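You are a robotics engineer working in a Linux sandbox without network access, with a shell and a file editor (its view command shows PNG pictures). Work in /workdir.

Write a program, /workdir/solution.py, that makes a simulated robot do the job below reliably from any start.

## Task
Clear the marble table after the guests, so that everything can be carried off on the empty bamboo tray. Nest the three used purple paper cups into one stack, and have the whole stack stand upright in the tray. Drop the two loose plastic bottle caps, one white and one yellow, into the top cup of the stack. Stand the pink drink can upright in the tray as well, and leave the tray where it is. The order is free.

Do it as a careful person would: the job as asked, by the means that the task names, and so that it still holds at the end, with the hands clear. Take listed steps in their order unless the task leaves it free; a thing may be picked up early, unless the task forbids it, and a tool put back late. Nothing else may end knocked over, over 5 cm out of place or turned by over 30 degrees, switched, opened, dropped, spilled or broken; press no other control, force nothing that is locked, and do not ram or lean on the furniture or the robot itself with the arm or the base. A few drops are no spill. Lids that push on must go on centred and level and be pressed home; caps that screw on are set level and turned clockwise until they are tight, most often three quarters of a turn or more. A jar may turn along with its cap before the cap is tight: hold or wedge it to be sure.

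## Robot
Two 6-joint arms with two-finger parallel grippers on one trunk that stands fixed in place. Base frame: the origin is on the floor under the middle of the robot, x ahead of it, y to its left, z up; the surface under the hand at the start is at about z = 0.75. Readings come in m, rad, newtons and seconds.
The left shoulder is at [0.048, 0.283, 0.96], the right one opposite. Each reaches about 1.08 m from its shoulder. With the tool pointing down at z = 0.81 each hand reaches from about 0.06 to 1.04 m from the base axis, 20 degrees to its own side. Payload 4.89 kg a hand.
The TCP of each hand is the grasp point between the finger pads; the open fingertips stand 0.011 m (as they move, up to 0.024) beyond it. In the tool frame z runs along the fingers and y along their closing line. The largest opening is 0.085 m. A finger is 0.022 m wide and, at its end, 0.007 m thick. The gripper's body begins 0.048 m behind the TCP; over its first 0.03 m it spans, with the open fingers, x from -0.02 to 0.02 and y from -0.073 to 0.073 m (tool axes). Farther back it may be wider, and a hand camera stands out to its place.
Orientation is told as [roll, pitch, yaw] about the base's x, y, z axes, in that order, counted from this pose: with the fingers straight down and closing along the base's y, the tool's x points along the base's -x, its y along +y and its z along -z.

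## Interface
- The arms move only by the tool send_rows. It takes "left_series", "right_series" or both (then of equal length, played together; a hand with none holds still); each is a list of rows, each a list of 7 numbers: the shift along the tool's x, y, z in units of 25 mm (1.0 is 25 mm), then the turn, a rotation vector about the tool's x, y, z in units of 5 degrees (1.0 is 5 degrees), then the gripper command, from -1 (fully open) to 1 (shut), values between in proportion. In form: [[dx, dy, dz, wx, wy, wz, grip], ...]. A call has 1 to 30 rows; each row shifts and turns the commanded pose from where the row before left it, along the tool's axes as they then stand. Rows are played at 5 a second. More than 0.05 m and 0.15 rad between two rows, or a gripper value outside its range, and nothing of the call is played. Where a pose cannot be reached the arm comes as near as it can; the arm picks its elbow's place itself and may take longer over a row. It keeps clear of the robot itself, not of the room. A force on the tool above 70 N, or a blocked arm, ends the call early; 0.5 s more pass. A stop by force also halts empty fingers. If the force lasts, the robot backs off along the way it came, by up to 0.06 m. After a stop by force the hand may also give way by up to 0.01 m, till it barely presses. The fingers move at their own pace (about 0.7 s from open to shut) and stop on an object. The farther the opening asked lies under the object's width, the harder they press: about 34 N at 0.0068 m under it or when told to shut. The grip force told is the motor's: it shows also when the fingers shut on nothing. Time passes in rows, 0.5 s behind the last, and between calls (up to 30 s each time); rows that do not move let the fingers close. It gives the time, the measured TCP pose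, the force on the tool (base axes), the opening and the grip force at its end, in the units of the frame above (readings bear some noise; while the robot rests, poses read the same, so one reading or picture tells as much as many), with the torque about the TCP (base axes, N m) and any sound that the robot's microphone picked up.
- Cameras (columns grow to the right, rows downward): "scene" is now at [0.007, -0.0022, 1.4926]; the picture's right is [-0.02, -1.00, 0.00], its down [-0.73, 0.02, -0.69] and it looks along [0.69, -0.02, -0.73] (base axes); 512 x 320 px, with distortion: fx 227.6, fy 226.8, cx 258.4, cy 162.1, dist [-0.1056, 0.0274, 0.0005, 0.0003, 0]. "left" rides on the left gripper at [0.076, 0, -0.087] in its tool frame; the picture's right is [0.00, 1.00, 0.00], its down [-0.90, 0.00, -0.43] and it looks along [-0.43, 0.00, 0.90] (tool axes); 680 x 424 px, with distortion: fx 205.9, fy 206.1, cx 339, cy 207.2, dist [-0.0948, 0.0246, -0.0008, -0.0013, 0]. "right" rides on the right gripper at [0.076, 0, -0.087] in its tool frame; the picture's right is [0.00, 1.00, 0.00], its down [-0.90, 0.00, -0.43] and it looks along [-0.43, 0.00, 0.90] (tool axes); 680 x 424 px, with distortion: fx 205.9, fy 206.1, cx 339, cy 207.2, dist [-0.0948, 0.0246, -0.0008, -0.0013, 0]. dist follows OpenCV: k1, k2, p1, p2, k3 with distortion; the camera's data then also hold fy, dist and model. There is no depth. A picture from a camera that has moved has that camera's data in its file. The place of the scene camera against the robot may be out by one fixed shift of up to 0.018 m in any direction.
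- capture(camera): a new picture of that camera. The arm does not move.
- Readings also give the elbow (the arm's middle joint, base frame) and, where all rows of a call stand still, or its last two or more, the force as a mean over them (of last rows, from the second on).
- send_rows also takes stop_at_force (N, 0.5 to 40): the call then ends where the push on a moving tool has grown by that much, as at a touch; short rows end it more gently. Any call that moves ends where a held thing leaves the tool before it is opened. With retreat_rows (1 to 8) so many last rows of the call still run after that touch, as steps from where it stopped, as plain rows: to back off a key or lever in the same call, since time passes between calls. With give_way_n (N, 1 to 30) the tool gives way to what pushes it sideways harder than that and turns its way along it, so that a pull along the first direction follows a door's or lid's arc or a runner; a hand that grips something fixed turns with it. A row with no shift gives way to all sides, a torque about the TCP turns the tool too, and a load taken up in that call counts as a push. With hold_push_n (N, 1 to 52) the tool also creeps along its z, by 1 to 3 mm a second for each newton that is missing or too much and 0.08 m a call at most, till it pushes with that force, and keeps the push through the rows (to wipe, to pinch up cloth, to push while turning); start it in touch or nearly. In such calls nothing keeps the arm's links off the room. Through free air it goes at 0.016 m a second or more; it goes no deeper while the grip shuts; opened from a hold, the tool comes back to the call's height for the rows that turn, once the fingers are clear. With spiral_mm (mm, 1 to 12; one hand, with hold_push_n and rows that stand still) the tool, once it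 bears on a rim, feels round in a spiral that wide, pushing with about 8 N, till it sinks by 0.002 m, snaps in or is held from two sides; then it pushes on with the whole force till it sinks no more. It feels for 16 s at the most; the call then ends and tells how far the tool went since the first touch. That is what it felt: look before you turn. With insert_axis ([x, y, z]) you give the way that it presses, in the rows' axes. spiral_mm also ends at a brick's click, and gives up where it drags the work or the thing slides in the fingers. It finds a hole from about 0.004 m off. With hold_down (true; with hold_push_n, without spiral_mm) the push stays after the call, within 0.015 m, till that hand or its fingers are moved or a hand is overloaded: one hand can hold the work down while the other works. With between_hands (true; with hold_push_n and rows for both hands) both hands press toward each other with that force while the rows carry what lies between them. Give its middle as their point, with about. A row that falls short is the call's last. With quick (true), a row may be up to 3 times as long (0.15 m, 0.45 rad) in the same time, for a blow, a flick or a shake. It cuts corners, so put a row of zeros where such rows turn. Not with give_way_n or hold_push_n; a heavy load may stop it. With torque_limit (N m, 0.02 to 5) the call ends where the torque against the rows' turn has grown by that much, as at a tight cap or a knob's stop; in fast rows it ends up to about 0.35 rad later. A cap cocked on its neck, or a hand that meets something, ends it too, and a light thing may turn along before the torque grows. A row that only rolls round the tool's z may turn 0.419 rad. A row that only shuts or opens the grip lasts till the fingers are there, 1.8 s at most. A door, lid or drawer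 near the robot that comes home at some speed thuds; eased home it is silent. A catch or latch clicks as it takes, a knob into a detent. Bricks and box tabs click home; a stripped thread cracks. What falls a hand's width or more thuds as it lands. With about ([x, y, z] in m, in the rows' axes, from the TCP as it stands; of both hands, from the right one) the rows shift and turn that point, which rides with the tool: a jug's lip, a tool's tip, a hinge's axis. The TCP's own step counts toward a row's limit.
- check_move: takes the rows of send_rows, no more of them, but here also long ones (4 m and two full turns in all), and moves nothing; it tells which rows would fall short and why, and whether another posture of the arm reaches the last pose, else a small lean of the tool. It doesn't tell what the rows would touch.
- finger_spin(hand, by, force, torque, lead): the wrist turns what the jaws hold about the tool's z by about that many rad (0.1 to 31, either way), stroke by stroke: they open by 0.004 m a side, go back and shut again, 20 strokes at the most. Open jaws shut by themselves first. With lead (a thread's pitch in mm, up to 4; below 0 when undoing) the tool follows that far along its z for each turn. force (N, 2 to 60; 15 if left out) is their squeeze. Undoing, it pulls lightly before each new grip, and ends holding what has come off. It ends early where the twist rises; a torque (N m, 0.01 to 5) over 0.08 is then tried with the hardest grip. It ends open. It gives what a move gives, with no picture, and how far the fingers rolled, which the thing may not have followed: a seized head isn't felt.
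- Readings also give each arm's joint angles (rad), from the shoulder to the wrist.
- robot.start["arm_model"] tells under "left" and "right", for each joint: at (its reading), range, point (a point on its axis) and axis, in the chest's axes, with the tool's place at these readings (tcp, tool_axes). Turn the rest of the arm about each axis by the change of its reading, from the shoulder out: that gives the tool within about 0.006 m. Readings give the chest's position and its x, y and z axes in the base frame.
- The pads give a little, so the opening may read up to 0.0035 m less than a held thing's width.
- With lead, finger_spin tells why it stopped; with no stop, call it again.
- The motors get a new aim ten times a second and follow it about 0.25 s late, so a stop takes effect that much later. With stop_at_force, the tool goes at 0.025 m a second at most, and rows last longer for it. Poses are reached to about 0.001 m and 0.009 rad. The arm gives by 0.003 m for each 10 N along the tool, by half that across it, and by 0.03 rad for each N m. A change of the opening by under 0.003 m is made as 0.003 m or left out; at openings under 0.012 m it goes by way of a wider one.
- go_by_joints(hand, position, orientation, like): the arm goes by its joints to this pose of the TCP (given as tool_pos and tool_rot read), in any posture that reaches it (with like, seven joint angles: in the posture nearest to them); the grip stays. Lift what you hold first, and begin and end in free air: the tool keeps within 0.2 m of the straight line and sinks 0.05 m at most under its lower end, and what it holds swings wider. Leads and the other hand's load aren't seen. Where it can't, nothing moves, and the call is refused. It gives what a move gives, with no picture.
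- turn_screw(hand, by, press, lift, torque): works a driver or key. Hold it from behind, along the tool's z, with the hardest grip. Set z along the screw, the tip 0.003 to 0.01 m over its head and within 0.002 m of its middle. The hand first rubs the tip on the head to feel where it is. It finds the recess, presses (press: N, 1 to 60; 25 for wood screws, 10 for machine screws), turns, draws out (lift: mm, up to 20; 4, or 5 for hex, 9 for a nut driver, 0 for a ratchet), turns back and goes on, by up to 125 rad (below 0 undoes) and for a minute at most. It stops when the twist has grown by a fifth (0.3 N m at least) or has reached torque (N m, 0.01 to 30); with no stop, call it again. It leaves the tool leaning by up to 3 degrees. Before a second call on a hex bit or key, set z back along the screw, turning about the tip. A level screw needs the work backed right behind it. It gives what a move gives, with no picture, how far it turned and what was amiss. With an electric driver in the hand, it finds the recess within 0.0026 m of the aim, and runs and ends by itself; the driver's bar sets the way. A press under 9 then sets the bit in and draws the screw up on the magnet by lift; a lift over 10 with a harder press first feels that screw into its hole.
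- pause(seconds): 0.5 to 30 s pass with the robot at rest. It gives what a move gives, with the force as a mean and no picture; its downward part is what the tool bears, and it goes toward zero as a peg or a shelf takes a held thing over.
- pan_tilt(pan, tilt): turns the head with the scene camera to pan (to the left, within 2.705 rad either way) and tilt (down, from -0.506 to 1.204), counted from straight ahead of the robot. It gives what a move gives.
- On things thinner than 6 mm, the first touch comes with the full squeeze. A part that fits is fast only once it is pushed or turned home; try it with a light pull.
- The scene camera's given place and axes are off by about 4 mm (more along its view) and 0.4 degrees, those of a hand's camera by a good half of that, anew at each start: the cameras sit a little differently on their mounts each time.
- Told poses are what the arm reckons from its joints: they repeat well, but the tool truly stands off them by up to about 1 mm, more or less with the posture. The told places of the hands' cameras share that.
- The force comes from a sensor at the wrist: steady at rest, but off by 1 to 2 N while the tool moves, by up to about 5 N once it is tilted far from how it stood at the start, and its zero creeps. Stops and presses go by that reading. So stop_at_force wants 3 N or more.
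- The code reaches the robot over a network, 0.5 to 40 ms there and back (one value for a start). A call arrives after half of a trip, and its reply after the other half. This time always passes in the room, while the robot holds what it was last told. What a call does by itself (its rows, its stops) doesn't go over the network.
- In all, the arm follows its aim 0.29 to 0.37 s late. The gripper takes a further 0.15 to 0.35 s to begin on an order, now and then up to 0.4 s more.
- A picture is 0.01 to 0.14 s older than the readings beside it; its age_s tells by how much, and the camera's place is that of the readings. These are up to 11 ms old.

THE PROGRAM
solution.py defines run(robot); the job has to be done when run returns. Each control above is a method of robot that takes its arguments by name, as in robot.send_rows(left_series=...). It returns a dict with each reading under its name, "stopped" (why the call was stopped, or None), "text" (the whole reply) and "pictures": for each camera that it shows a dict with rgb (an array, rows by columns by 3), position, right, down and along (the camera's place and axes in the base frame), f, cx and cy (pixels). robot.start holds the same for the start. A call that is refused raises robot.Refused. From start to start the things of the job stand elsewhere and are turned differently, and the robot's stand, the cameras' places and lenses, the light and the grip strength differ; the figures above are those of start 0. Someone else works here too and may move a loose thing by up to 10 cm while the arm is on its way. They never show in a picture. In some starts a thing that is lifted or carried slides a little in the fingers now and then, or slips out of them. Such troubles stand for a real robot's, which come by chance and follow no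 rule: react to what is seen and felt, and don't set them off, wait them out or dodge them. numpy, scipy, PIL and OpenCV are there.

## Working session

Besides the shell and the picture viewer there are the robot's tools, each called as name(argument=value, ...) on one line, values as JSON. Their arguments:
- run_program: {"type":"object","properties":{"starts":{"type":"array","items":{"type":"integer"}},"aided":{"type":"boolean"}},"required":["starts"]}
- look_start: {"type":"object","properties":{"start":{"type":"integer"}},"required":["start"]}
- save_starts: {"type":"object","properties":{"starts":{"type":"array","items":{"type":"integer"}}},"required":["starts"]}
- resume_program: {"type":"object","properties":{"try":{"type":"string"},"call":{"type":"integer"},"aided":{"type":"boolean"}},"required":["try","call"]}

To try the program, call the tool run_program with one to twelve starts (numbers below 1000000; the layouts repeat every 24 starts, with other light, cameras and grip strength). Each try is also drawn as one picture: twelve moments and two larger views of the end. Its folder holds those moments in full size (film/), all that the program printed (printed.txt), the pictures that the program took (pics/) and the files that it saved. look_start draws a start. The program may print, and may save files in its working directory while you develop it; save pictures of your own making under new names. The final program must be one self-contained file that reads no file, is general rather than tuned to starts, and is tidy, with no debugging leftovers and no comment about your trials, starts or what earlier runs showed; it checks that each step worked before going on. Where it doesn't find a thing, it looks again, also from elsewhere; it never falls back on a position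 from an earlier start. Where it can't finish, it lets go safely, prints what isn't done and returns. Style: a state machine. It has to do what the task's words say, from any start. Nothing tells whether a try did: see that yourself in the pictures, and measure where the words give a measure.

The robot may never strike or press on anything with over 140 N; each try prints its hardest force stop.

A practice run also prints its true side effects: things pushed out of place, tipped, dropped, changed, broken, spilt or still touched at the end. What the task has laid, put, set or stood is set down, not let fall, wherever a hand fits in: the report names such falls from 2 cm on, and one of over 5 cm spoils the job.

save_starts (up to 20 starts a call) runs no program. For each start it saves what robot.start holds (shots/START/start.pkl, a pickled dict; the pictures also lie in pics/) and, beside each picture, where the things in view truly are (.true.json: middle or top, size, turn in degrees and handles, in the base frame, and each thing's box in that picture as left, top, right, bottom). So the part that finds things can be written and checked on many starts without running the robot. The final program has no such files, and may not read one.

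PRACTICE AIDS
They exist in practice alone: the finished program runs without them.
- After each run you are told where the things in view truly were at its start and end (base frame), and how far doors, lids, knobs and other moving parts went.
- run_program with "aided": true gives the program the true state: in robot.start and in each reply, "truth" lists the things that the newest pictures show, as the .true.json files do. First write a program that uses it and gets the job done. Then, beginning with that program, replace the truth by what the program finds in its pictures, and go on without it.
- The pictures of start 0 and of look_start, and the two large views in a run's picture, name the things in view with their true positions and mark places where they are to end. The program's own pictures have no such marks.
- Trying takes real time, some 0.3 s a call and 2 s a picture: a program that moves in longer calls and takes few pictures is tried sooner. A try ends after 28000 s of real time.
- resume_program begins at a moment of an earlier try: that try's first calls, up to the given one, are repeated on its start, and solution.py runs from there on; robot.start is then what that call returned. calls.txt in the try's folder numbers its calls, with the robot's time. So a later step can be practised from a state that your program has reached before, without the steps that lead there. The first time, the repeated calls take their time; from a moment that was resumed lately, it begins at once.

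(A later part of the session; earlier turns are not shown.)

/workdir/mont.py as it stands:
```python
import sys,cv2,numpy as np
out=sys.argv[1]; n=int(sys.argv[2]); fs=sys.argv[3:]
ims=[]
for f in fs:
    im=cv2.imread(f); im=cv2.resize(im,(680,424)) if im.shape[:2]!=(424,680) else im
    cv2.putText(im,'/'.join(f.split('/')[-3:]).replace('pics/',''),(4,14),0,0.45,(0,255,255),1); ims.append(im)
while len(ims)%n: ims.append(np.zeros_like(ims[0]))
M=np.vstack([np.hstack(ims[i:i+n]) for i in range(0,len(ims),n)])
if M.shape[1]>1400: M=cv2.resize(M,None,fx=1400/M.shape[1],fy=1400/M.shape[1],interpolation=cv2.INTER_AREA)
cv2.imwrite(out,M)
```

View /workdir/v/a.png

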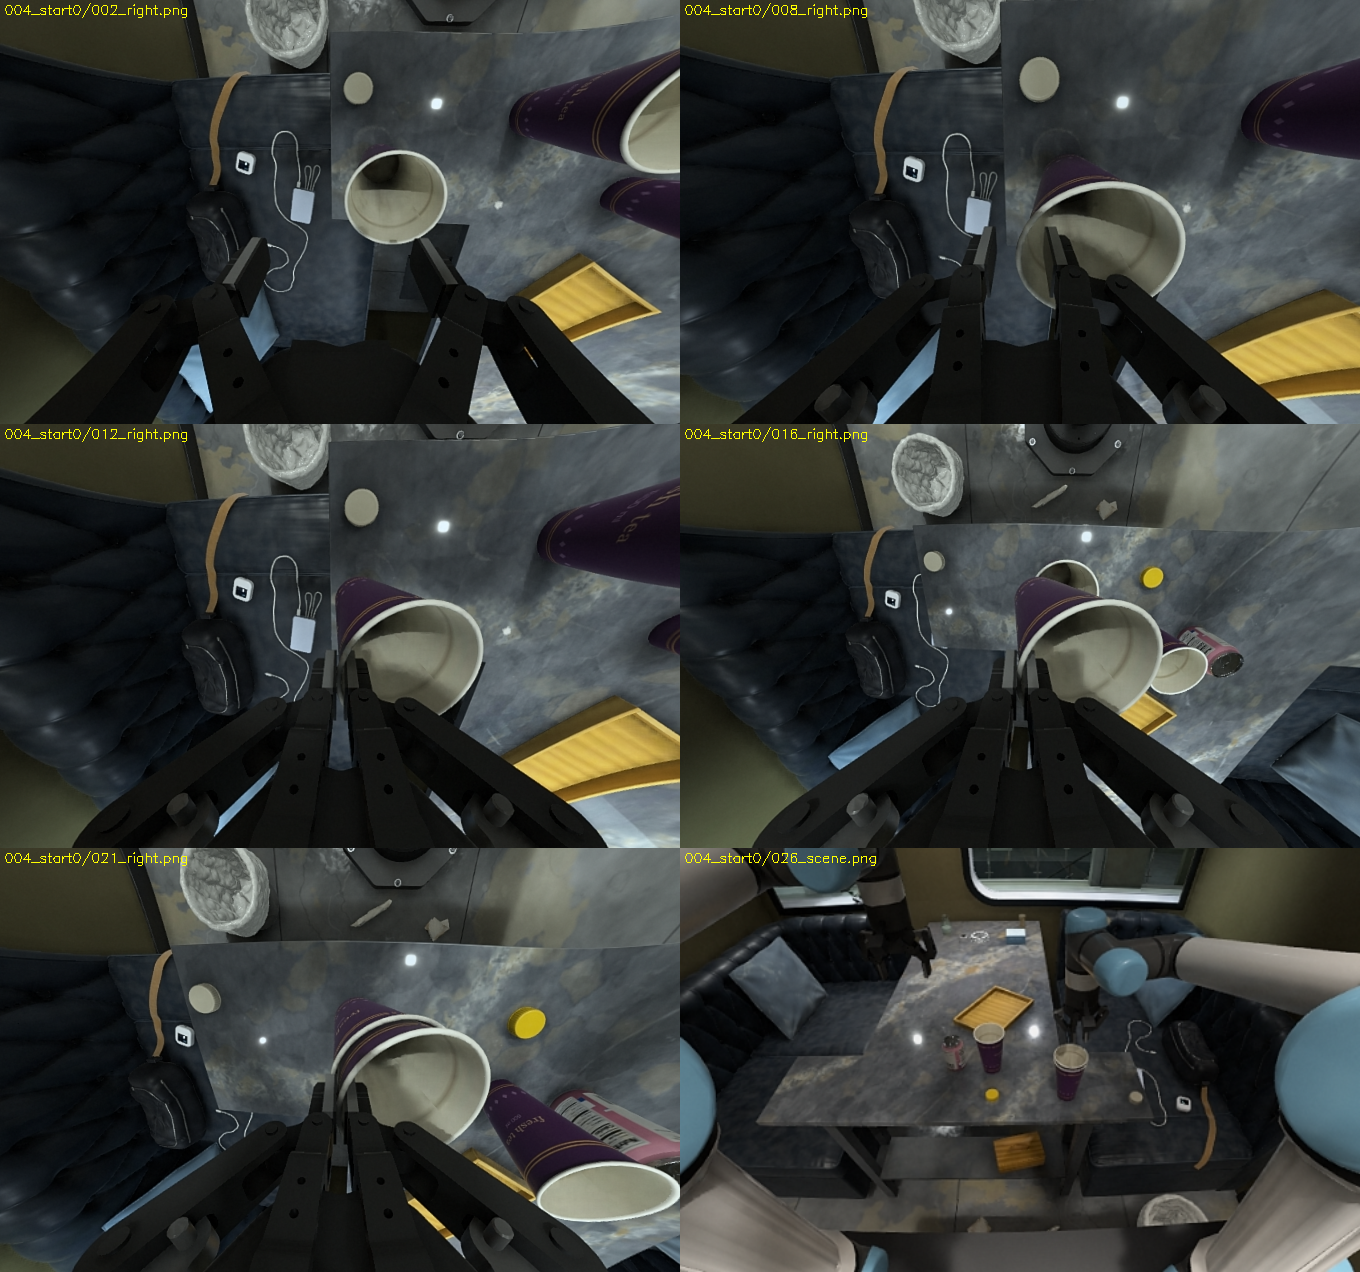

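```bash
cd /workdir; mkdir -p src; cat > src/10_geometry.py <<'EOF'
import itertools
from dataclasses import dataclass, field, replace

import cv2
import numpy as np
from scipy import ndimage
from scipy.optimize import least_squares
from scipy.spatial.transform import Rotation

HANDS = ("left", "right")
UP = np.array([0.0, 0.0, 1.0])
TOOL_DOWN = np.diag([-1.0, 1.0, -1.0])
FULL_GAP = 0.085

# Sizes of the things, in metres.
TABLE_Z = 0.75
CUP_HEIGHT, CUP_FOOT, CUP_MOUTH, CUP_RIM = 0.155, 0.030, 0.044, 0.0465
NEST_PITCH = 0.0135
CAN_HEIGHT, CAN_RADIUS = 0.115, 0.033
CAP_HEIGHT, CAP_RADIUS = 0.015, 0.0205
TRAY_INNER, TRAY_WALL = np.array([0.126, 0.086]), 0.012
TRAY_FLOOR, TRAY_TOP = TABLE_Z + 0.006, TABLE_Z + 0.027


# --------------------------------------------------------------------------- geometry

def unit(v):
    return v / np.maximum(np.linalg.norm(v, axis=-1, keepdims=True), 1e-12)


def dot(a, b):
    return np.sum(a * b, axis=-1)


def wrap(angle):
    return (angle + np.pi) % (2 * np.pi) - np.pi


def turn(axis, angle):
    """Rotation matrices about an axis, for one angle or an array of them."""
    vectors = np.asarray(angle, float)[..., None] * np.asarray(axis, float)
    return Rotation.from_rotvec(vectors.reshape(-1, 3)).as_matrix().reshape(vectors.shape + (3,))


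def shortest_turn(a, b):
    """The smallest rotation that takes the unit vector a to the unit vector b."""
    normal = np.cross(a, b)
    return turn(unit(normal), np.arctan2(np.linalg.norm(normal), a @ b))


def pose(position=(0, 0, 0), rotation=np.eye(3)):
    """Homogeneous transforms; leading axes broadcast."""
    position, rotation = np.asarray(position, float), np.asarray(rotation, float)
    out = np.zeros(np.broadcast_shapes(position.shape[:-1], rotation.shape[:-2]) + (4, 4))
    out[..., :3, :3], out[..., :3, 3], out[..., 3, 3] = rotation, position, 1.0
    return out


def shifted(poses, offset):
    return pose(offset) @ poses


def apply(transform, points):
    return points @ np.swapaxes(transform[..., :3, :3], -1, -2) + transform[..., None, :3, 3]


def tool_axes(heading=0.0, pitch=0.0, roll=0.0):
    """Tool pointing down, rolled about its x, pitched forward, then headed round the vertical."""
    return turn(UP, heading) @ turn((0, -1, 0), pitch) @ turn((1, 0, 0), roll) @ TOOL_DOWN


def blend(a, b, shares):
    """Poses on the straight way from a to b."""
    shares = np.asarray(shares, float)[:, None]
    twist = Rotation.from_matrix(b[:3, :3] @ a[:3, :3].T).as_rotvec()
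    return pose(a[:3, 3] + shares * (b[:3, 3] - a[:3, 3]),
                Rotation.from_rotvec(shares * twist).as_matrix() @ a[:3, :3])


def separation(a, b):
    """Distance and angle between poses."""
    cosine = (np.sum(a[..., :3, :3] * b[..., :3, :3], axis=(-1, -2)) - 1) / 2
    return np.linalg.norm(a[..., :3, 3] - b[..., :3, 3], axis=-1), np.arccos(np.clip(cosine, -1, 1))


def trace(corners, step=0.02, angle_step=0.1):
    """Closely spaced poses along straight ways through the corners, the first one included."""
    parts = [corners[0][None]]
    for a, b in zip(corners, corners[1:]):
        distance, angle = separation(a, b)
        count = int(max(distance / step, angle / angle_step)) + 1
        parts.append(blend(a, b, np.arange(1, count + 1) / count))
    return np.concatenate(parts)


def fingertip(gap):
    """How far the fingertips stand beyond the TCP at an opening."""
    return 0.011 + 0.057 * (np.sqrt(1 - (gap / 0.114 - 0.096) ** 2) - 0.760)


# --------------------------------------------------------------------------- things

@dataclass(eq=False)
class Thing:
    """A cup (or nest of cups), the can or a cap: a round body on an axis from its foot."""
    kind: str
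    foot: np.ndarray
    axis: np.ndarray = field(default_factory=UP.copy)
    count: int = 1
    colour: str = ""

    @property
    def height(self):
        cups = CUP_HEIGHT + (self.count - 1) * NEST_PITCH
        return {"cup": cups, "can": CAN_HEIGHT, "cap": CAP_HEIGHT}[self.kind]

    @property
    def top(self):
        return self.foot + self.height * self.axis

    @property
    def middle(self):
        return self.foot + self.height / 2 * self.axis

    @property
    def upright(self):
        return self.axis[2] > 0.97

    def radius(self, level):
        if self.kind == "cup":
            return np.interp(level, (0, CUP_HEIGHT), (CUP_FOOT, CUP_RIM))
        return np.full(np.shape(level), CAN_RADIUS if self.kind == "can" else CAP_RADIUS)

    def moved(self, transform):
        return replace(self, foot=apply(transform, self.foot[None])[0], axis=transform[:3, :3] @ self.axis)

    def distance(self, points):
        offsets = points - self.foot
        level = offsets @ self.axis
        aside = np.sqrt(np.maximum(dot(offsets, offsets) - level ** 2, 0)) - self.radius(level)
        return outside(aside, np.maximum(-level, level - self.height))

    def balls(self):
        """Rows of x, y, z, radius that cover the surface."""
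        levels = np.linspace(0.004, self.height - 0.004, 2 + int(self.height / 0.04))
        points = [ring(self.foot + h * self.axis, self.axis, self.radius(h) - 0.003, 10) for h in levels]
        return np.pad(np.concatenate(points), ((0, 0), (0, 1)), constant_values=0.004)


@dataclass(eq=False)
class Tray:
    centre: np.ndarray
    yaw: float

    @property
    def frame(self):
        return pose((*self.centre, 0), turn(UP, self.yaw))

    def inside(self, points):
        """How far points are inside the walls, seen from above; negative outside."""
        local = (points[..., :2] - self.centre) @ turn(UP, self.yaw)[:2, :2]
        beyond = np.abs(local) - TRAY_INNER
        return -outside(beyond[..., 0], beyond[..., 1])

    def distance(self, points):
        """Distance to the walls."""
        return outside(np.abs(self.inside(points) + TRAY_WALL / 2) - TRAY_WALL / 2, points[..., 2] - TRAY_TOP)


def outside(a, b):
    """Signed distance to the region where both a and b are negative."""
    return np.hypot(np.maximum(a, 0), np.maximum(b, 0)) + np.minimum(np.maximum(a, b), 0)


def across(axis):
    """Two unit vectors square to an axis and to each other."""
    first = unit(np.cross(axis, (0.36, 0.48, 0.8) if abs(axis @ (0.36, 0.48, 0.8)) < 0.99 else UP))
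    return first, np.cross(axis, first)


def ring(centre, axis, radius, count):
    first, second = across(axis)
    angles = np.arange(count)[:, None] * 2 * np.pi / count
    return centre + radius * (np.cos(angles) * first + np.sin(angles) * second)

EOF
cat > src/20_arm.py <<'EOF'

# --------------------------------------------------------------------------- arm model

def gripper_balls(gap):
    """Rows of x, y, z, radius in the tool frame that cover gripper, camera and the last wrist link."""
    tip, half = fingertip(gap), gap / 2
    balls = [(0, 0, z, 0.046) for z in (-0.265, -0.2, -0.15)]
    balls += [(0, 0, -0.105, 0.042), (0, 0, -0.07, 0.028), (0.045, 0, -0.11, 0.025), (0.078, 0, -0.1, 0.028)]
    for side in (-1, 1):
        balls += [(x, side * (half + 0.004), tip - back, 0.006) for x in (-0.006, 0.006) for back in (0.006, 0.018)]
        balls += [(0, side * (half + 0.010), tip - 0.036, 0.016), (0, side * (half + 0.012), tip - 0.058, 0.021),
                  (0, side * 0.046, -0.078, 0.026)]
    return np.array(balls)


class Arm:
    """Closed-form kinematics of one arm, elbow up.

    The wrist has two postures. In the plain one the hand works from above. In the flipped one it
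    points forward with wrist and camera above it, so that it can grip low from the side.
    """

    def __init__(self, name, start):
        model = start["arm_model"][name]
        used = [0, 1, 3, 4, 5, 6]
        points, axes = np.array(model["point"])[used], np.array(model["axis"])[used]
        self.name = name
        self.side = np.sign(axes[0, 2])
        self.base = points[0] + start["chest position"]
        self.limits = np.array(model["range"])[used]
        self.upper = np.linalg.norm(np.cross(points[2] - points[1], axes[1]))
        self.fore = np.linalg.norm(np.cross(points[3] - points[2], axes[1]))
        self.offset = abs((points[4] - points[0]) @ axes[1])
        self.wrist = abs((points[5] - points[4]) @ axes[4])
        self.hand = abs((np.array(model["tcp"]) - points[4]) @ axes[5])

    def bearing(self, points):
        """Heading of the arm's plane when its wrist is over the points."""
        offsets = points - self.base
        distance = np.maximum(np.hypot(offsets[..., 0], offsets[..., 1]), self.offset)
        return np.arctan2(offsets[..., 1], offsets[..., 0]) - self.side * np.arcsin(self.offset / distance)

    def solve(self, poses, flipped=False):
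        """Joint angles, the reach that is to spare, and balls that cover forearm and wrist."""
        x_axis, z_axis = poses[..., :3, 0], poses[..., :3, 2]
        centre = poses[..., :3, 3] - self.hand * z_axis
        bearing = self.bearing(centre)
        out = np.stack([np.cos(bearing), np.sin(bearing), np.zeros_like(bearing)], -1)
        inward = self.side * np.cross(UP, out)
        sign = -1.0 if flipped else 1.0
        swing = sign * np.arccos(np.clip(dot(inward, z_axis), -1, 1))
        lean = np.arctan2(-sign * dot(z_axis, out), -sign * z_axis[..., 2])
        link = np.cos(lean)[..., None] * out - np.sin(lean)[..., None] * UP
        knuckle = centre - self.wrist * link
        far, high = dot(knuckle - self.base, out), knuckle[..., 2] - self.base[2]
        span = np.hypot(far, high)
        elbow = np.arccos(np.clip((span ** 2 - self.upper ** 2 - self.fore ** 2) / (2 * self.upper * self.fore), -1, 1))
        shoulder = np.arctan2(far, high) - np.arctan2(self.fore * np.sin(elbow), self.upper + self.fore * np.cos(elbow))
        centred = self.limits[3].mean()
        nod = centred + wrap(shoulder + elbow - lean - centred)
        roll = self.side * np.arctan2(dot(np.cross(x_axis, link), z_axis), -dot(link, x_axis))
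        joints = np.stack([self.side * bearing, shoulder, elbow, nod, swing, roll], -1)

        elbow_at = self.base + self.upper * (np.sin(shoulder)[..., None] * out + np.cos(shoulder)[..., None] * UP)
        fore_end = knuckle - self.offset * inward
        centres = [elbow_at + share * (fore_end - elbow_at) for share in (0.4, 0.55, 0.7, 0.85)]
        centres += [fore_end - 0.015 * inward, fore_end + 0.06 * inward, knuckle - 0.02 * link, knuckle + 0.04 * link]
        centres = np.stack(centres, -2)
        balls = np.concatenate([centres, np.full(centres.shape[:-1] + (1,), 0.048)], -1)
        return joints, self.upper + self.fore - span, balls

    def forward(self, joints):
        """Tool poses for joint angles."""
        base, shoulder, elbow, nod, swing, roll = np.moveaxis(joints, -1, 0)
        bearing = self.side * base
        out = np.stack([np.cos(bearing), np.sin(bearing), np.zeros_like(bearing)], -1)
        inward = self.side * np.cross(UP, out)

        def in_plane(angle):
            return np.sin(angle)[..., None] * out + np.cos(angle)[..., None] * UP

        lean = shoulder + elbow - nod
        link = in_plane(lean + np.pi / 2)
        z_axis = np.cos(swing)[..., None] * inward - np.sin(swing)[..., None] * in_plane(lean)
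        x_axis = -np.cos(roll)[..., None] * link - np.sin(self.side * roll)[..., None] * np.cross(z_axis, link)
        position = (self.base + self.upper * in_plane(shoulder) + self.fore * in_plane(shoulder + elbow)
                    + self.offset * inward + self.wrist * link + self.hand * z_axis)
        return pose(position, np.stack([x_axis, np.cross(z_axis, x_axis), z_axis], -1))

EOF
cat > dev/lib.py <<'EOF'
import glob,pickle,json,sys,os
def load(pattern='src/*.py'):
    src=''.join(open(f).read() for f in sorted(glob.glob('/workdir/'+pattern)))
    open('/tmp/sol_mod.py','w').write(src); sys.path.insert(0,'/tmp')
    import sol_mod; return sol_mod
def start(s): return pickle.load(open(f'/workdir/shots/{s}/start.pkl','rb'))
def truth(s):
    T={}
    for c in ['scene','left','right']:
        for t in json.load(open(f'/workdir/shots/{s}/pics/000_{c}.true.json'))['things']:
            T[(t['name'],tuple(t.get('centre',t.get('top'))))]=t
    return list(T.values())
EOF
cat > dev/t_kin.py <<'EOF'
from lib import *
S=load(); import numpy as np
for s in (0,5,17):
    st=start(s)
    for h in S.HANDS:
        a=S.Arm(h,st)
        P=S.pose(st[h+'_tool_pos'],S.Rotation.from_euler('xyz',st[h+'_tool_rot']).as_matrix()@S.TOOL_DOWN)
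        q,sp,b=a.solve(P)
        print(h,np.round([a.upper,a.fore,a.offset,a.wrist,a.hand],4),np.round(q-np.array(st[h+'_joint angles'])[[0,1,3,4,5,6]],4),np.abs(a.forward(q)-P).max())
a=S.Arm('right',start(0))
P=S.pose([0.5643, -0.1533, 0.9394],S.Rotation.from_euler('xyz',[-0.086, -0.003, 0.002]).as_matrix()@S.TOOL_DOWN)
print(a.solve(P)[0],[0.286, 0.283, 0.0, 1.782, 2.044, 1.655, 0.284])
for h in S.HANDS:
  a=S.Arm(h,start(0))
  P=S.pose([0.7,0.1,0.82],S.tool_axes(0.1,1.4)@S.turn(S.UP,np.pi))
  q=a.solve(P,True)[0]; print(q,np.abs(a.forward(q)-P).max())
EOF
cd dev; python3 t_kin.py
```

```text
left [0.425 0.392 0.134 0.1   0.242] [-0.     -0.0006 -0.0005 -0.0001 -0.0002 -0.    ] 2.7671744789381825e-16
right [0.425  0.392  0.134  0.1001 0.242 ] [-0.0005 -0.001  -0.0005  0.0006 -0.0002  0.0015] 6.116034374388572e-17
left [0.425  0.3921 0.134  0.1    0.242 ] [-0.0001  0.0001 -0.0013 -0.0002 -0.0002  0.0009] 2.5920390699306185e-16
right [0.425 0.392 0.134 0.1   0.242] [-0.     -0.0012  0.0005  0.0013 -0.0002 -0.    ] 2.228800037577504e-16
left [0.425  0.3919 0.134  0.1    0.242 ] [ 0.0008 -0.0008 -0.     -0.0009 -0.0002  0.0008] 1.1102230246251565e-16
right [0.425  0.392  0.1341 0.1001 0.242 ] [-0.001  -0.0009 -0.0006 -0.0005 -0.0005 -0.001 ] 2.220446049250313e-16
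[0.28579603 0.28283956 1.78063373 2.0422167  1.65418807 0.28481197] [0.286, 0.283, 0.0, 1.782, 2.044, 1.655, 0.284]
[ 0.45076565  0.75696471  1.72536385  0.71182237 -2.11265007  0.10401018] 2.220446049250313e-16
[ 0.678018    0.94200559  1.32286855  0.49098616 -2.13935168  0.11042522] 2.3592239273284576e-16
```

```bash
cd /workdir; cat > src/30_hand.py <<'EOF'

# --------------------------------------------------------------------------- driving the robot

class Setback(Exception):
    """A step did not go as planned; the state machine looks again and carries on from there."""


class Hand:
    """One arm with its gripper. `readings` is shared by both hands and always holds the newest reply."""

    def __init__(self, robot, name, readings):
        self.robot, self.name, self.readings = robot, name, readings
        self.arm = Arm(name, robot.start)
        self.aim = self.pose
        self.opening = FULL_GAP

    def read(self, key):
        return self.readings[f"{self.name}_{key}"]

    @property
    def pose(self):
        return pose(self.read("tool_pos"), Rotation.from_euler("xyz", self.read("tool_rot")).as_matrix() @ TOOL_DOWN)

    @property
    def joints(self):
        return np.array(self.read("joint angles"))[[0, 1, 3, 4, 5, 6]]

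    @property
    def flipped(self):
        return bool(self.joints[4] < 0)

    @property
    def gap(self):
        return self.read("finger_gap")

    def send(self, steps, **options):
        """Play relative poses; returns why the robot stopped early, or None."""
        grip = float(np.clip(1 - 2 * self.opening / FULL_GAP, -1, 1))
        for first in range(0, len(steps), 30):
            part = np.array(steps[first:first + 30])
            turns = Rotation.from_matrix(part[:, :3, :3]).as_rotvec(degrees=True)
            rows = np.c_[part[:, :3, 3] / 0.025, turns / 5, np.full(len(part), grip)]
            reply = self.robot.send_rows(**{f"{self.name}_series": rows.tolist()}, **options)
            self.readings.update(reply)
            for step in part:
                self.aim = self.aim @ step
            distance, angle = separation(self.aim, self.pose)
            if reply["stopped"] or distance > 0.015 or angle > 0.1:
                self.aim = self.pose
                return reply["stopped"] or "the arm fell short"
        return None

    def rows_along(self, legs, speed):
        """Relative poses that ease in and out of each leg: a pose to go straight to, or a path."""
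        poses = [self.aim]
        for leg in legs:
            path = np.concatenate([poses[-1][None], np.reshape(leg, (-1, 4, 4))])
            distance, angle = separation(path[:-1], path[1:])
            progress = np.r_[0, np.cumsum(np.maximum(distance / (0.2 * speed), angle / 0.11) + 1e-9)]
            count = int(progress[-1]) + (3 if progress[-1] > 0.5 else 1)
            pace = np.minimum(np.minimum(np.arange(1, count + 1), np.arange(count, 0, -1)), 3)
            for place in np.interp(np.cumsum(pace) / pace.sum() * progress[-1], progress, np.arange(len(path))):
                index = min(int(place), len(path) - 2)
                poses.append(blend(path[index], path[index + 1], [place - index])[0])
        return [np.linalg.inv(a) @ b for a, b in zip(poses, poses[1:])]

    def move(self, *legs, speed=0.18):
        stopped = self.send(self.rows_along(legs, speed))
        if stopped:
            raise Setback(f"the {self.name} arm stopped: {stopped}")

    def feel(self, goal, speed=0.012, force=5.0):
        """Creep toward a pose; returns whether something was touched on the way."""
        count = int(separation(self.aim, goal)[0] / (0.2 * speed)) + 1
        poses = blend(self.aim, goal, np.arange(count + 1) / count)
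        stopped = self.send([np.linalg.inv(a) @ b for a, b in zip(poses, poses[1:])], stop_at_force=force)
        if stopped and "force" not in stopped:
            raise Setback(f"the {self.name} arm stopped: {stopped}")
        return bool(stopped)

    def set_gap(self, opening):
        self.opening = opening
        self.send([np.eye(4)])

    def go_by_joints(self, goal, flipped):
        joints = self.arm.solve(goal, flipped)[0]
        angles = Rotation.from_matrix(goal[:3, :3] @ TOOL_DOWN).as_euler("xyz")
        try:
            reply = self.robot.go_by_joints(hand=self.name, position=goal[:3, 3].tolist(), orientation=angles.tolist(),
                                            like=np.insert(joints, 2, 0.0).tolist())
        except self.robot.Refused as refusal:
            raise Setback(f"the {self.name} arm cannot change its posture: {refusal}")
        self.readings.update(reply)
        self.aim = self.pose
        if reply["stopped"] or self.flipped != flipped:
            raise Setback(f"the {self.name} arm did not reach its new posture")

EOF
cat > dev/e2.py <<'EOF'
def run(robot):
    rd=dict(robot.start); L=Hand(robot,'left',rd); R=Hand(robot,'right',rd)
    def tr(c,name):
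        r=robot.capture(camera=c)
        for t in r['truth']:
            if name in t['name']: print('   ',t['centre'],t['yaw'],t['tilt'],t['foot_top_z'])
    def st(h,tag):
        print(tag,rd['t'],'err',np.round(1000*(h.pose-h.aim)[:3,3],1),round(np.degrees(separation(h.pose,h.aim)[1]),2),'F',h.read('ft_force'),'gap',h.gap,h.read('grasp_force'),np.round(h.joints,2))
    base=np.array([0.564,-0.11,0.75])
    for h,c,sg,n,depth in ((R,np.array([0.644,-0.323,0.75]),1,1,0.022),(L,np.array([0.681,0.085,0.75]),-1,2,0.026)):
        A=tool_axes(0,0,sg*np.radians(8))
        G=pose(np.array([0,-sg*0.044,CUP_HEIGHT])-A[:,2]*(fingertip(0.005)-depth),A)
        h.opening=0.03
        h.move(shifted(G,c+[0,0,0.08])); st(h,'above')
        h.move(shifted(G,c),speed=0.06); st(h,'at')
        h.set_gap(0); st(h,'shut'); tr(h.name,'paper')
        h.move(shifted(G,c+[0,0,0.03]),speed=0.08); st(h,'lift'); tr(h.name,'paper')
        h.move(shifted(G,c+[0,0,0.19]),shifted(G,base+[0,0,0.19]),speed=0.12); st(h,'over'); tr(h.name,'paper')
        h.move(shifted(G,base+[0,0,0.05]),speed=0.08); st(h,'in'); tr(h.name,'paper')
        print(h.feel(shifted(G,base+[0,0,(n-1)*NEST_PITCH+depth+0.001]))); st(h,'down'); tr(h.name,'paper')
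        h.set_gap(0.02); st(h,'open')
        h.move(shifted(h.aim,[0,0,0.1])); tr(h.name,'paper')
        h.move(pose([0.45,-sg*0.45,1.2],tool_axes()))
    # can
    A=tool_axes(-0.2,np.radians(55)); G=pose([0,0,0.088],A); c=np.array([0.69,0.204,0.75])
    L.opening=FULL_GAP
    pre=G@pose([0,0,-0.07])
    L.move(shifted(pre,c+[0,0,0.1]),shifted(pre,c)); tr('left','can')
    L.move(shifted(G,c),speed=0.06); st(L,'can')
    L.set_gap(0.055); st(L,'shut'); tr('left','can')
    d=np.array([1.02,0.06,0.756])
    G2=pose((0,0,0),turn(UP,-0.15))@G
    L.move(shifted(G,c+[0,0,0.05]),speed=0.08); st(L,'lift'); tr('left','can')
    R.move(pose([0.6,-0.1,1.05],tool_axes(1.2,0.6))); robot.capture(camera='right'); robot.capture(camera='scene');R.move(pose([0.45,-0.45,1.2],tool_axes()))
    L.move(shifted(G2,d+[0,0,0.04]),shifted(G2,d+[0,0,0.012]),speed=0.12); st(L,'over'); tr('left','can')
    print(L.feel(shifted(G2,d+[0,0,-0.003]))); st(L,'down'); tr('left','can')
    L.set_gap(FULL_GAP); L.move(L.aim@pose([0,0,-0.08]),pose([0.6,0.3,1.15],tool_axes(0,0.5))); tr('left','can')
    # stack
    A=tool_axes(-0.6,np.radians(82))@turn(UP,np.pi); G=pose([0,0,0.06],A); pre=G@pose([0,0,-0.075])
    L.go_by_joints(shifted(pre,base+[0,0,0.3]),True); st(L,'flipped'); print(rd['text'][-300:])
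    L.move(shifted(pre,base)); st(L,'pre'); tr('left','paper'); robot.capture(camera='right')
    L.move(shifted(G,base),speed=0.05); tr('left','paper')
    L.set_gap(0.064); st(L,'shut'); tr('left','paper')
    L.move(shifted(G,base+[0,0,0.05]),speed=0.08); st(L,'lift'); tr('left','paper')
    d=np.array([0.92,0.12,0.756]); G2=pose((0,0,0),turn(UP,0.3))@G
    L.move(shifted(G2,d+[0,0,0.044]),shifted(G2,d+[0,0,0.012]),speed=0.12); st(L,'over'); tr('left','paper')
    print(L.feel(shifted(G2,d+[0,0,-0.003]))); st(L,'down'); tr('left','paper');robot.capture(camera='scene')
    L.set_gap(FULL_GAP); L.move(L.aim@pose([0,0,-0.08]),shifted(L.aim@pose([0,0,-0.1]),[0,0,0.25])); tr('left','paper')
EOF
cat src/10* src/20* src/30* dev/e2.py > solution.py
```

```text
(no output)
```

run_program(starts=[0], aided=true)

```text
start 0: the program ran to its end; ended at 108 s after 68 calls; force stops 0; side effects: none; picture: runs/005_start0/film.png
truly, at the start (base frame, m): used paper cup middle [0.681, 0.085, 0.827], turned -107.0 degrees; cup near top [0.564, -0.11, 0.759], turned -110.0 degrees; used paper cup middle [0.644, -0.323, 0.827], turned -50.0 degrees; cup far top [0.681, 0.085, 0.759], turned -107.0 degrees; used paper cup middle [0.564, -0.11, 0.827], turned -110.0 degrees; bamboo tray top [0.971, 0.087, 0.756], turned -34.0 degrees; lid middle [0.54, -0.36, 0.757], turned -90.0 degrees; cup right top [0.644, -0.323, 0.759], turned -50.0 degrees; lid middle [0.56, 0.08, 0.757], turned -90.0 degrees; drink can middle [0.69, 0.204, 0.807], turned 118.0 degrees
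truly, at the end (base frame, m): used paper cup middle [0.92, 0.12, 0.863], turned -88.0 degrees; cup near top [0.92, 0.12, 0.765], turned -93.0 degrees; used paper cup middle [0.92, 0.12, 0.85], turned -34.0 degrees; cup far top [0.92, 0.12, 0.795], turned -88.0 degrees; used paper cup middle [0.92, 0.12, 0.833], turned -93.0 degrees; bamboo tray top [0.971, 0.087, 0.756], turned -34.0 degrees; lid middle [0.54, -0.36, 0.757], turned -90.0 degrees; cup right top [0.92, 0.12, 0.782], turned -34.0 degrees; lid middle [0.56, 0.08, 0.757], turned -90.0 degrees; drink can middle [1.021, 0.061, 0.813], turned 111.0 degrees; bamboo tray middle [0.971, 0.087, 0.763], turned -34.0 degrees
75, 0.865]
lift 60.0 err [ 0.3  0.2 -0.7] 0.28 F [0.9, -0.6, -2.4] gap 0.0655 32.2 [ 0.09  0.61  2.14  3.7   1.48 -0.06]
    [0.691, 0.204, 0.857] 119.0 0 [0.799, 0.914]
over 72.5 err [ 1.   0.5 -0.1] 0.37 F [1.5, -0.6, -1.5] gap 0.0655 31.6 [ 0.2   1.27  0.75  2.98  1.45 -0.09]
    [1.022, 0.061, 0.825] 110.0 0 [0.767, 0.883]
True
down 74.7 err [0. 0. 0.] 0.0 F [1.3, -1.0, 0.5] gap 0.0655 31.7 [ 0.2   1.29  0.75  2.99  1.45 -0.09]
    [1.021, 0.061, 0.814] 110.0 0 [0.756, 0.871]
    [1.021, 0.061, 0.813] 111.0 0 [0.756, 0.871]
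flipped 85.4 err [0. 0. 0.] 0.0 F [2.7, -1.6, 2.5] gap 0.0852 0.0 [ 0.65  0.12  1.78  0.19 -1.62  0.01]
ight_finger_gap: 0.0199
right_grasp_force: 0.0
right_joint angles: [-0.426, -0.281, 0.0, 1.662, 1.382, 1.573, -0.431]
right_elbow: [-0.0441, -0.3651, 1.3682]
chest position: [0.0001, -0.0001, 0.96]
chest axes: [[1.0, 0.0, -0.0001], [0.0, 1.0, 0.0], [0.0001, 0.0, 1.0]]
head pan, tilt: [-0.023, 0.815]
pre 88.2 err [ 0.3 -0.4  0.4] 0.13 F [2.2, -1.8, 3.1] gap 0.0852 0.1 [ 0.65  0.62  2.06  0.97 -1.62  0.01]
    [0.564, -0.11, 0.857] -106.0 0 [0.78, 0.935]
    [0.564, -0.11, 0.844] -52.0 0 [0.766, 0.922]
    [0.564, -0.11, 0.827] -110.0 0 [0.75, 0.905]
    [0.564, -0.11, 0.857] -106.0 0 [0.78, 0.935]
    [0.564, -0.11, 0.844] -52.0 0 [0.766, 0.922]
    [0.564, -0.11, 0.827] -110.0 0 [0.75, 0.905]
shut 93.0 err [ 0.8 -0.2  1. ] 0.13 F [1.8, -1.6, 2.3] gap 0.0715 33.0 [ 0.64  0.74  1.84  0.86 -1.61  0.01]
    [0.565, -0.11, 0.857] -106.0 0 [0.78, 0.935]
    [0.565, -0.11, 0.844] -52.0 0 [0.767, 0.922]
    [0.565, -0.11, 0.828] -110.0 0 [0.75, 0.905]
lift 94.9 err [ 0.3 -0.2  0.5] 0.13 F [2.5, -1.4, 1.1] gap 0.0715 33.2 [ 0.64  0.64  1.84  0.76 -1.61  0.  ]
    [0.564, -0.11, 0.907] -106.0 0 [0.829, 0.984]
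    [0.564, -0.11, 0.893] -52.0 0 [0.816, 0.971]
    [0.564, -0.11, 0.877] -110.0 0 [0.799, 0.954]
over 100.4 err [ 0.5 -0.1  1.5] 0.37 F [2.2, -1.4, 2.1] gap 0.0715 32.9 [ 0.15  0.99  1.21  0.49 -1.43 -0.02]
    [0.92, 0.12, 0.876] -88.0 0 [0.798, 0.954]
    [0.92, 0.12, 0.863] -34.0 0 [0.785, 0.94]
    [0.92, 0.12, 0.846] -93.0 0 [0.768, 0.924]
False
down 102.5 err [ 0.5 -0.2  3.8] 0.39 F [2.2, -1.0, 6.9] gap 0.0715 32.7 [ 0.15  1.01  1.21  0.51 -1.43 -0.02]
    [0.92, 0.12, 0.863] -88.0 0 [0.786, 0.941]
    [0.92, 0.12, 0.85] -34.0 0 [0.772, 0.928]
    [0.92, 0.12, 0.833] -93.0 0 [0.756, 0.911]
    [0.92, 0.12, 0.863] -88.0 0 [0.786, 0.941]
    [0.92, 0.12, 0.85] -34.0 0 [0.773, 0.928]
    [0.92, 0.12, 0.833] -93.0 0 [0.756, 0.911]
```

```bash
cd /workdir; head -48 runs/005_start0/printed.txt | cut -c1-150; ls runs/005_start0/pics | grep png | tr '\n' ' '
```

```text
above 2.7 err [0.  0.2 0.2] 0.26 F [-0.3, -0.4, 0.5] gap 0.0295 0.1 [-0.2   0.24  1.7   1.92  1.44 -0.2 ]
at 5.2 err [ 0.4 -0.3  0. ] 0.33 F [0.1, -0.1, 0.8] gap 0.0295 0.1 [-0.2   0.33  1.81  2.12  1.44 -0.2 ]
shut 6.7 err [ 0.4 -0.3 -0.1] 0.33 F [0.3, -0.3, 0.9] gap 0.0053 31.5 [-0.2   0.33  1.81  2.12  1.44 -0.2 ]
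    [0.681, 0.085, 0.827] -107.0 0 [0.75, 0.905]
    [0.644, -0.323, 0.828] -51.0 0 [0.75, 0.905]
    [0.564, -0.11, 0.827] -110.0 0 [0.75, 0.905]
lift 8.2 err [ 0.  -0.1  0.5] 0.33 F [0.3, -0.1, -0.2] gap 0.0053 31.3 [-0.2   0.3   1.77  2.04  1.44 -0.2 ]
    [0.681, 0.085, 0.827] -107.0 0 [0.75, 0.905]
    [0.644, -0.323, 0.858] -51.0 0 [0.78, 0.936]
    [0.564, -0.11, 0.827] -110.0 0 [0.75, 0.905]
over 13.1 err [-0.3  0.3 -0.6] 0.25 F [0.0, -0.5, 0.4] gap 0.0053 31.6 [0.19 0.11 1.58 1.72 1.43 0.19]
    [0.681, 0.085, 0.827] -107.0 0 [0.75, 0.905]
    [0.564, -0.109, 1.017] -51.0 1 [0.939, 1.095]
    [0.564, -0.11, 0.827] -110.0 0 [0.75, 0.905]
in 16.0 err [ 0.4  0.4 -0.6] 0.32 F [0.0, -0.1, 0.0] gap 0.0053 31.1 [0.19 0.22 1.84 2.08 1.43 0.19]
    [0.681, 0.085, 0.827] -107.0 0 [0.75, 0.905]
    [0.564, -0.109, 0.877] -51.0 1 [0.799, 0.955]
    [0.564, -0.11, 0.827] -110.0 0 [0.75, 0.905]
False
down 19.1 err [0.4 0.4 0.1] 0.32 F [-0.2, -0.6, 0.6] gap 0.0053 31.6 [0.19 0.25 1.87 2.15 1.43 0.19]
    [0.681, 0.085, 0.827] -107.0 0 [0.75, 0.905]
    [0.564, -0.109, 0.851] -51.0 0 [0.773, 0.929]
    [0.564, -0.109, 0.827] -110.0 0 [0.75, 0.905]
open 20.8 err [0.4 0.4 0.1] 0.32 F [-0.1, -0.5, 0.8] gap 0.0199 0.0 [0.19 0.25 1.87 2.15 1.43 0.19]
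    [0.681, 0.085, 0.827] -107.0 0 [0.75, 0.905]
    [0.564, -0.11, 0.844] -52.0 0 [0.767, 0.922]
    [0.564, -0.11, 0.827] -110.0 0 [0.75, 0.905]
above 28.1 err [ 0.1  0.3 -0. ] 0.19 F [0.3, 0.5, 0.0] gap 0.03 0.1 [0.19 0.45 1.44 1.92 1.44 0.19]
at 30.6 err [ 0.4 -0.  -0.2] 0.23 F [1.0, -0.2, 0.7] gap 0.03 0.1 [0.19 0.53 1.54 2.1  1.44 0.19]
shut 32.1 err [ 0.4  0.1 -0.2] 0.23 F [1.0, -0.3, 0.6] gap 0.0053 30.9 [0.19 0.53 1.54 2.1  1.44 0.19]
    [0.681, 0.085, 0.828] -107.0 0 [0.75, 0.906]
    [0.564, -0.11, 0.844] -52.0 0 [0.767, 0.922]
    [0.564, -0.11, 0.827] -110.0 0 [0.75, 0.905]
lift 33.6 err [ 0.3  0.2 -0. ] 0.23 F [0.6, -0.7, 0.0] gap 0.0053 30.9 [0.19 0.5  1.5  2.03 1.44 0.19]
    [0.681, 0.085, 0.858] -107.0 0 [0.78, 0.936]
    [0.564, -0.11, 0.844] -52.0 0 [0.767, 0.922]
    [0.564, -0.11, 0.827] -110.0 0 [0.75, 0.905]
over 38.5 err [0.5 0.3 0.3] 0.22 F [0.9, 0.0, -0.3] gap 0.0053 31.3 [0.53 0.42 1.21 1.7  1.45 0.53]
    [0.564, -0.11, 1.018] -107.0 1 [0.94, 1.096]
    [0.564, -0.11, 0.844] -52.0 0 [0.767, 0.922]
    [0.564, -0.11, 0.827] -110.0 0 [0.75, 0.905]
in 41.4 err [ 0.1  0.6 -0.2] 0.22 F [0.7, 0.0, 0.7] gap 0.0053 30.6 [0.53 0.49 1.47 2.03 1.45 0.53]
    [0.564, -0.11, 0.878] -107.0 1 [0.8, 0.956]
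    [0.564, -0.11, 0.844] -52.0 0 [0.767, 0.922]
    [0.564, -0.11, 0.827] -110.0 0 [0.75, 0.905]
False
down 42.9 err [0.1 0.9 1.7] 0.22 F [0.1, 0.1, 4.0] gap 0.0053 31.1 [0.53 0.5  1.48 2.05 1.45 0.53]
    [0.564, -0.11, 0.87] -107.0 1 [0.792, 0.948]
000_left.png 000_right.png 000_scene.png 005_right.png 007_right.png 010_right.png 012_right.png 015_right.png 018_right.png 025_left.png 027_left.png 030_left.png 032_left.png 034_left.png 038_left.png 042_left.png 046_left.png 048_left.png 051_right.png 052_scene.png 056_left.png 058_left.png 062_left.png 066_left.png 067_right.png 069_left.png 071_left.png 074_left.png 077_left.png 079_left.png 080_scene.png 084_left.png 
```

```bash
cd /workdir; d=runs/005_start0/pics; python3 mont.py v/a.png 2 $d/010_right.png $d/030_left.png $d/042_left.png $d/051_right.png $d/056_left.png $d/066_left.png $d/074_left.png $d/084_left.png
```

```text
(no output)
```

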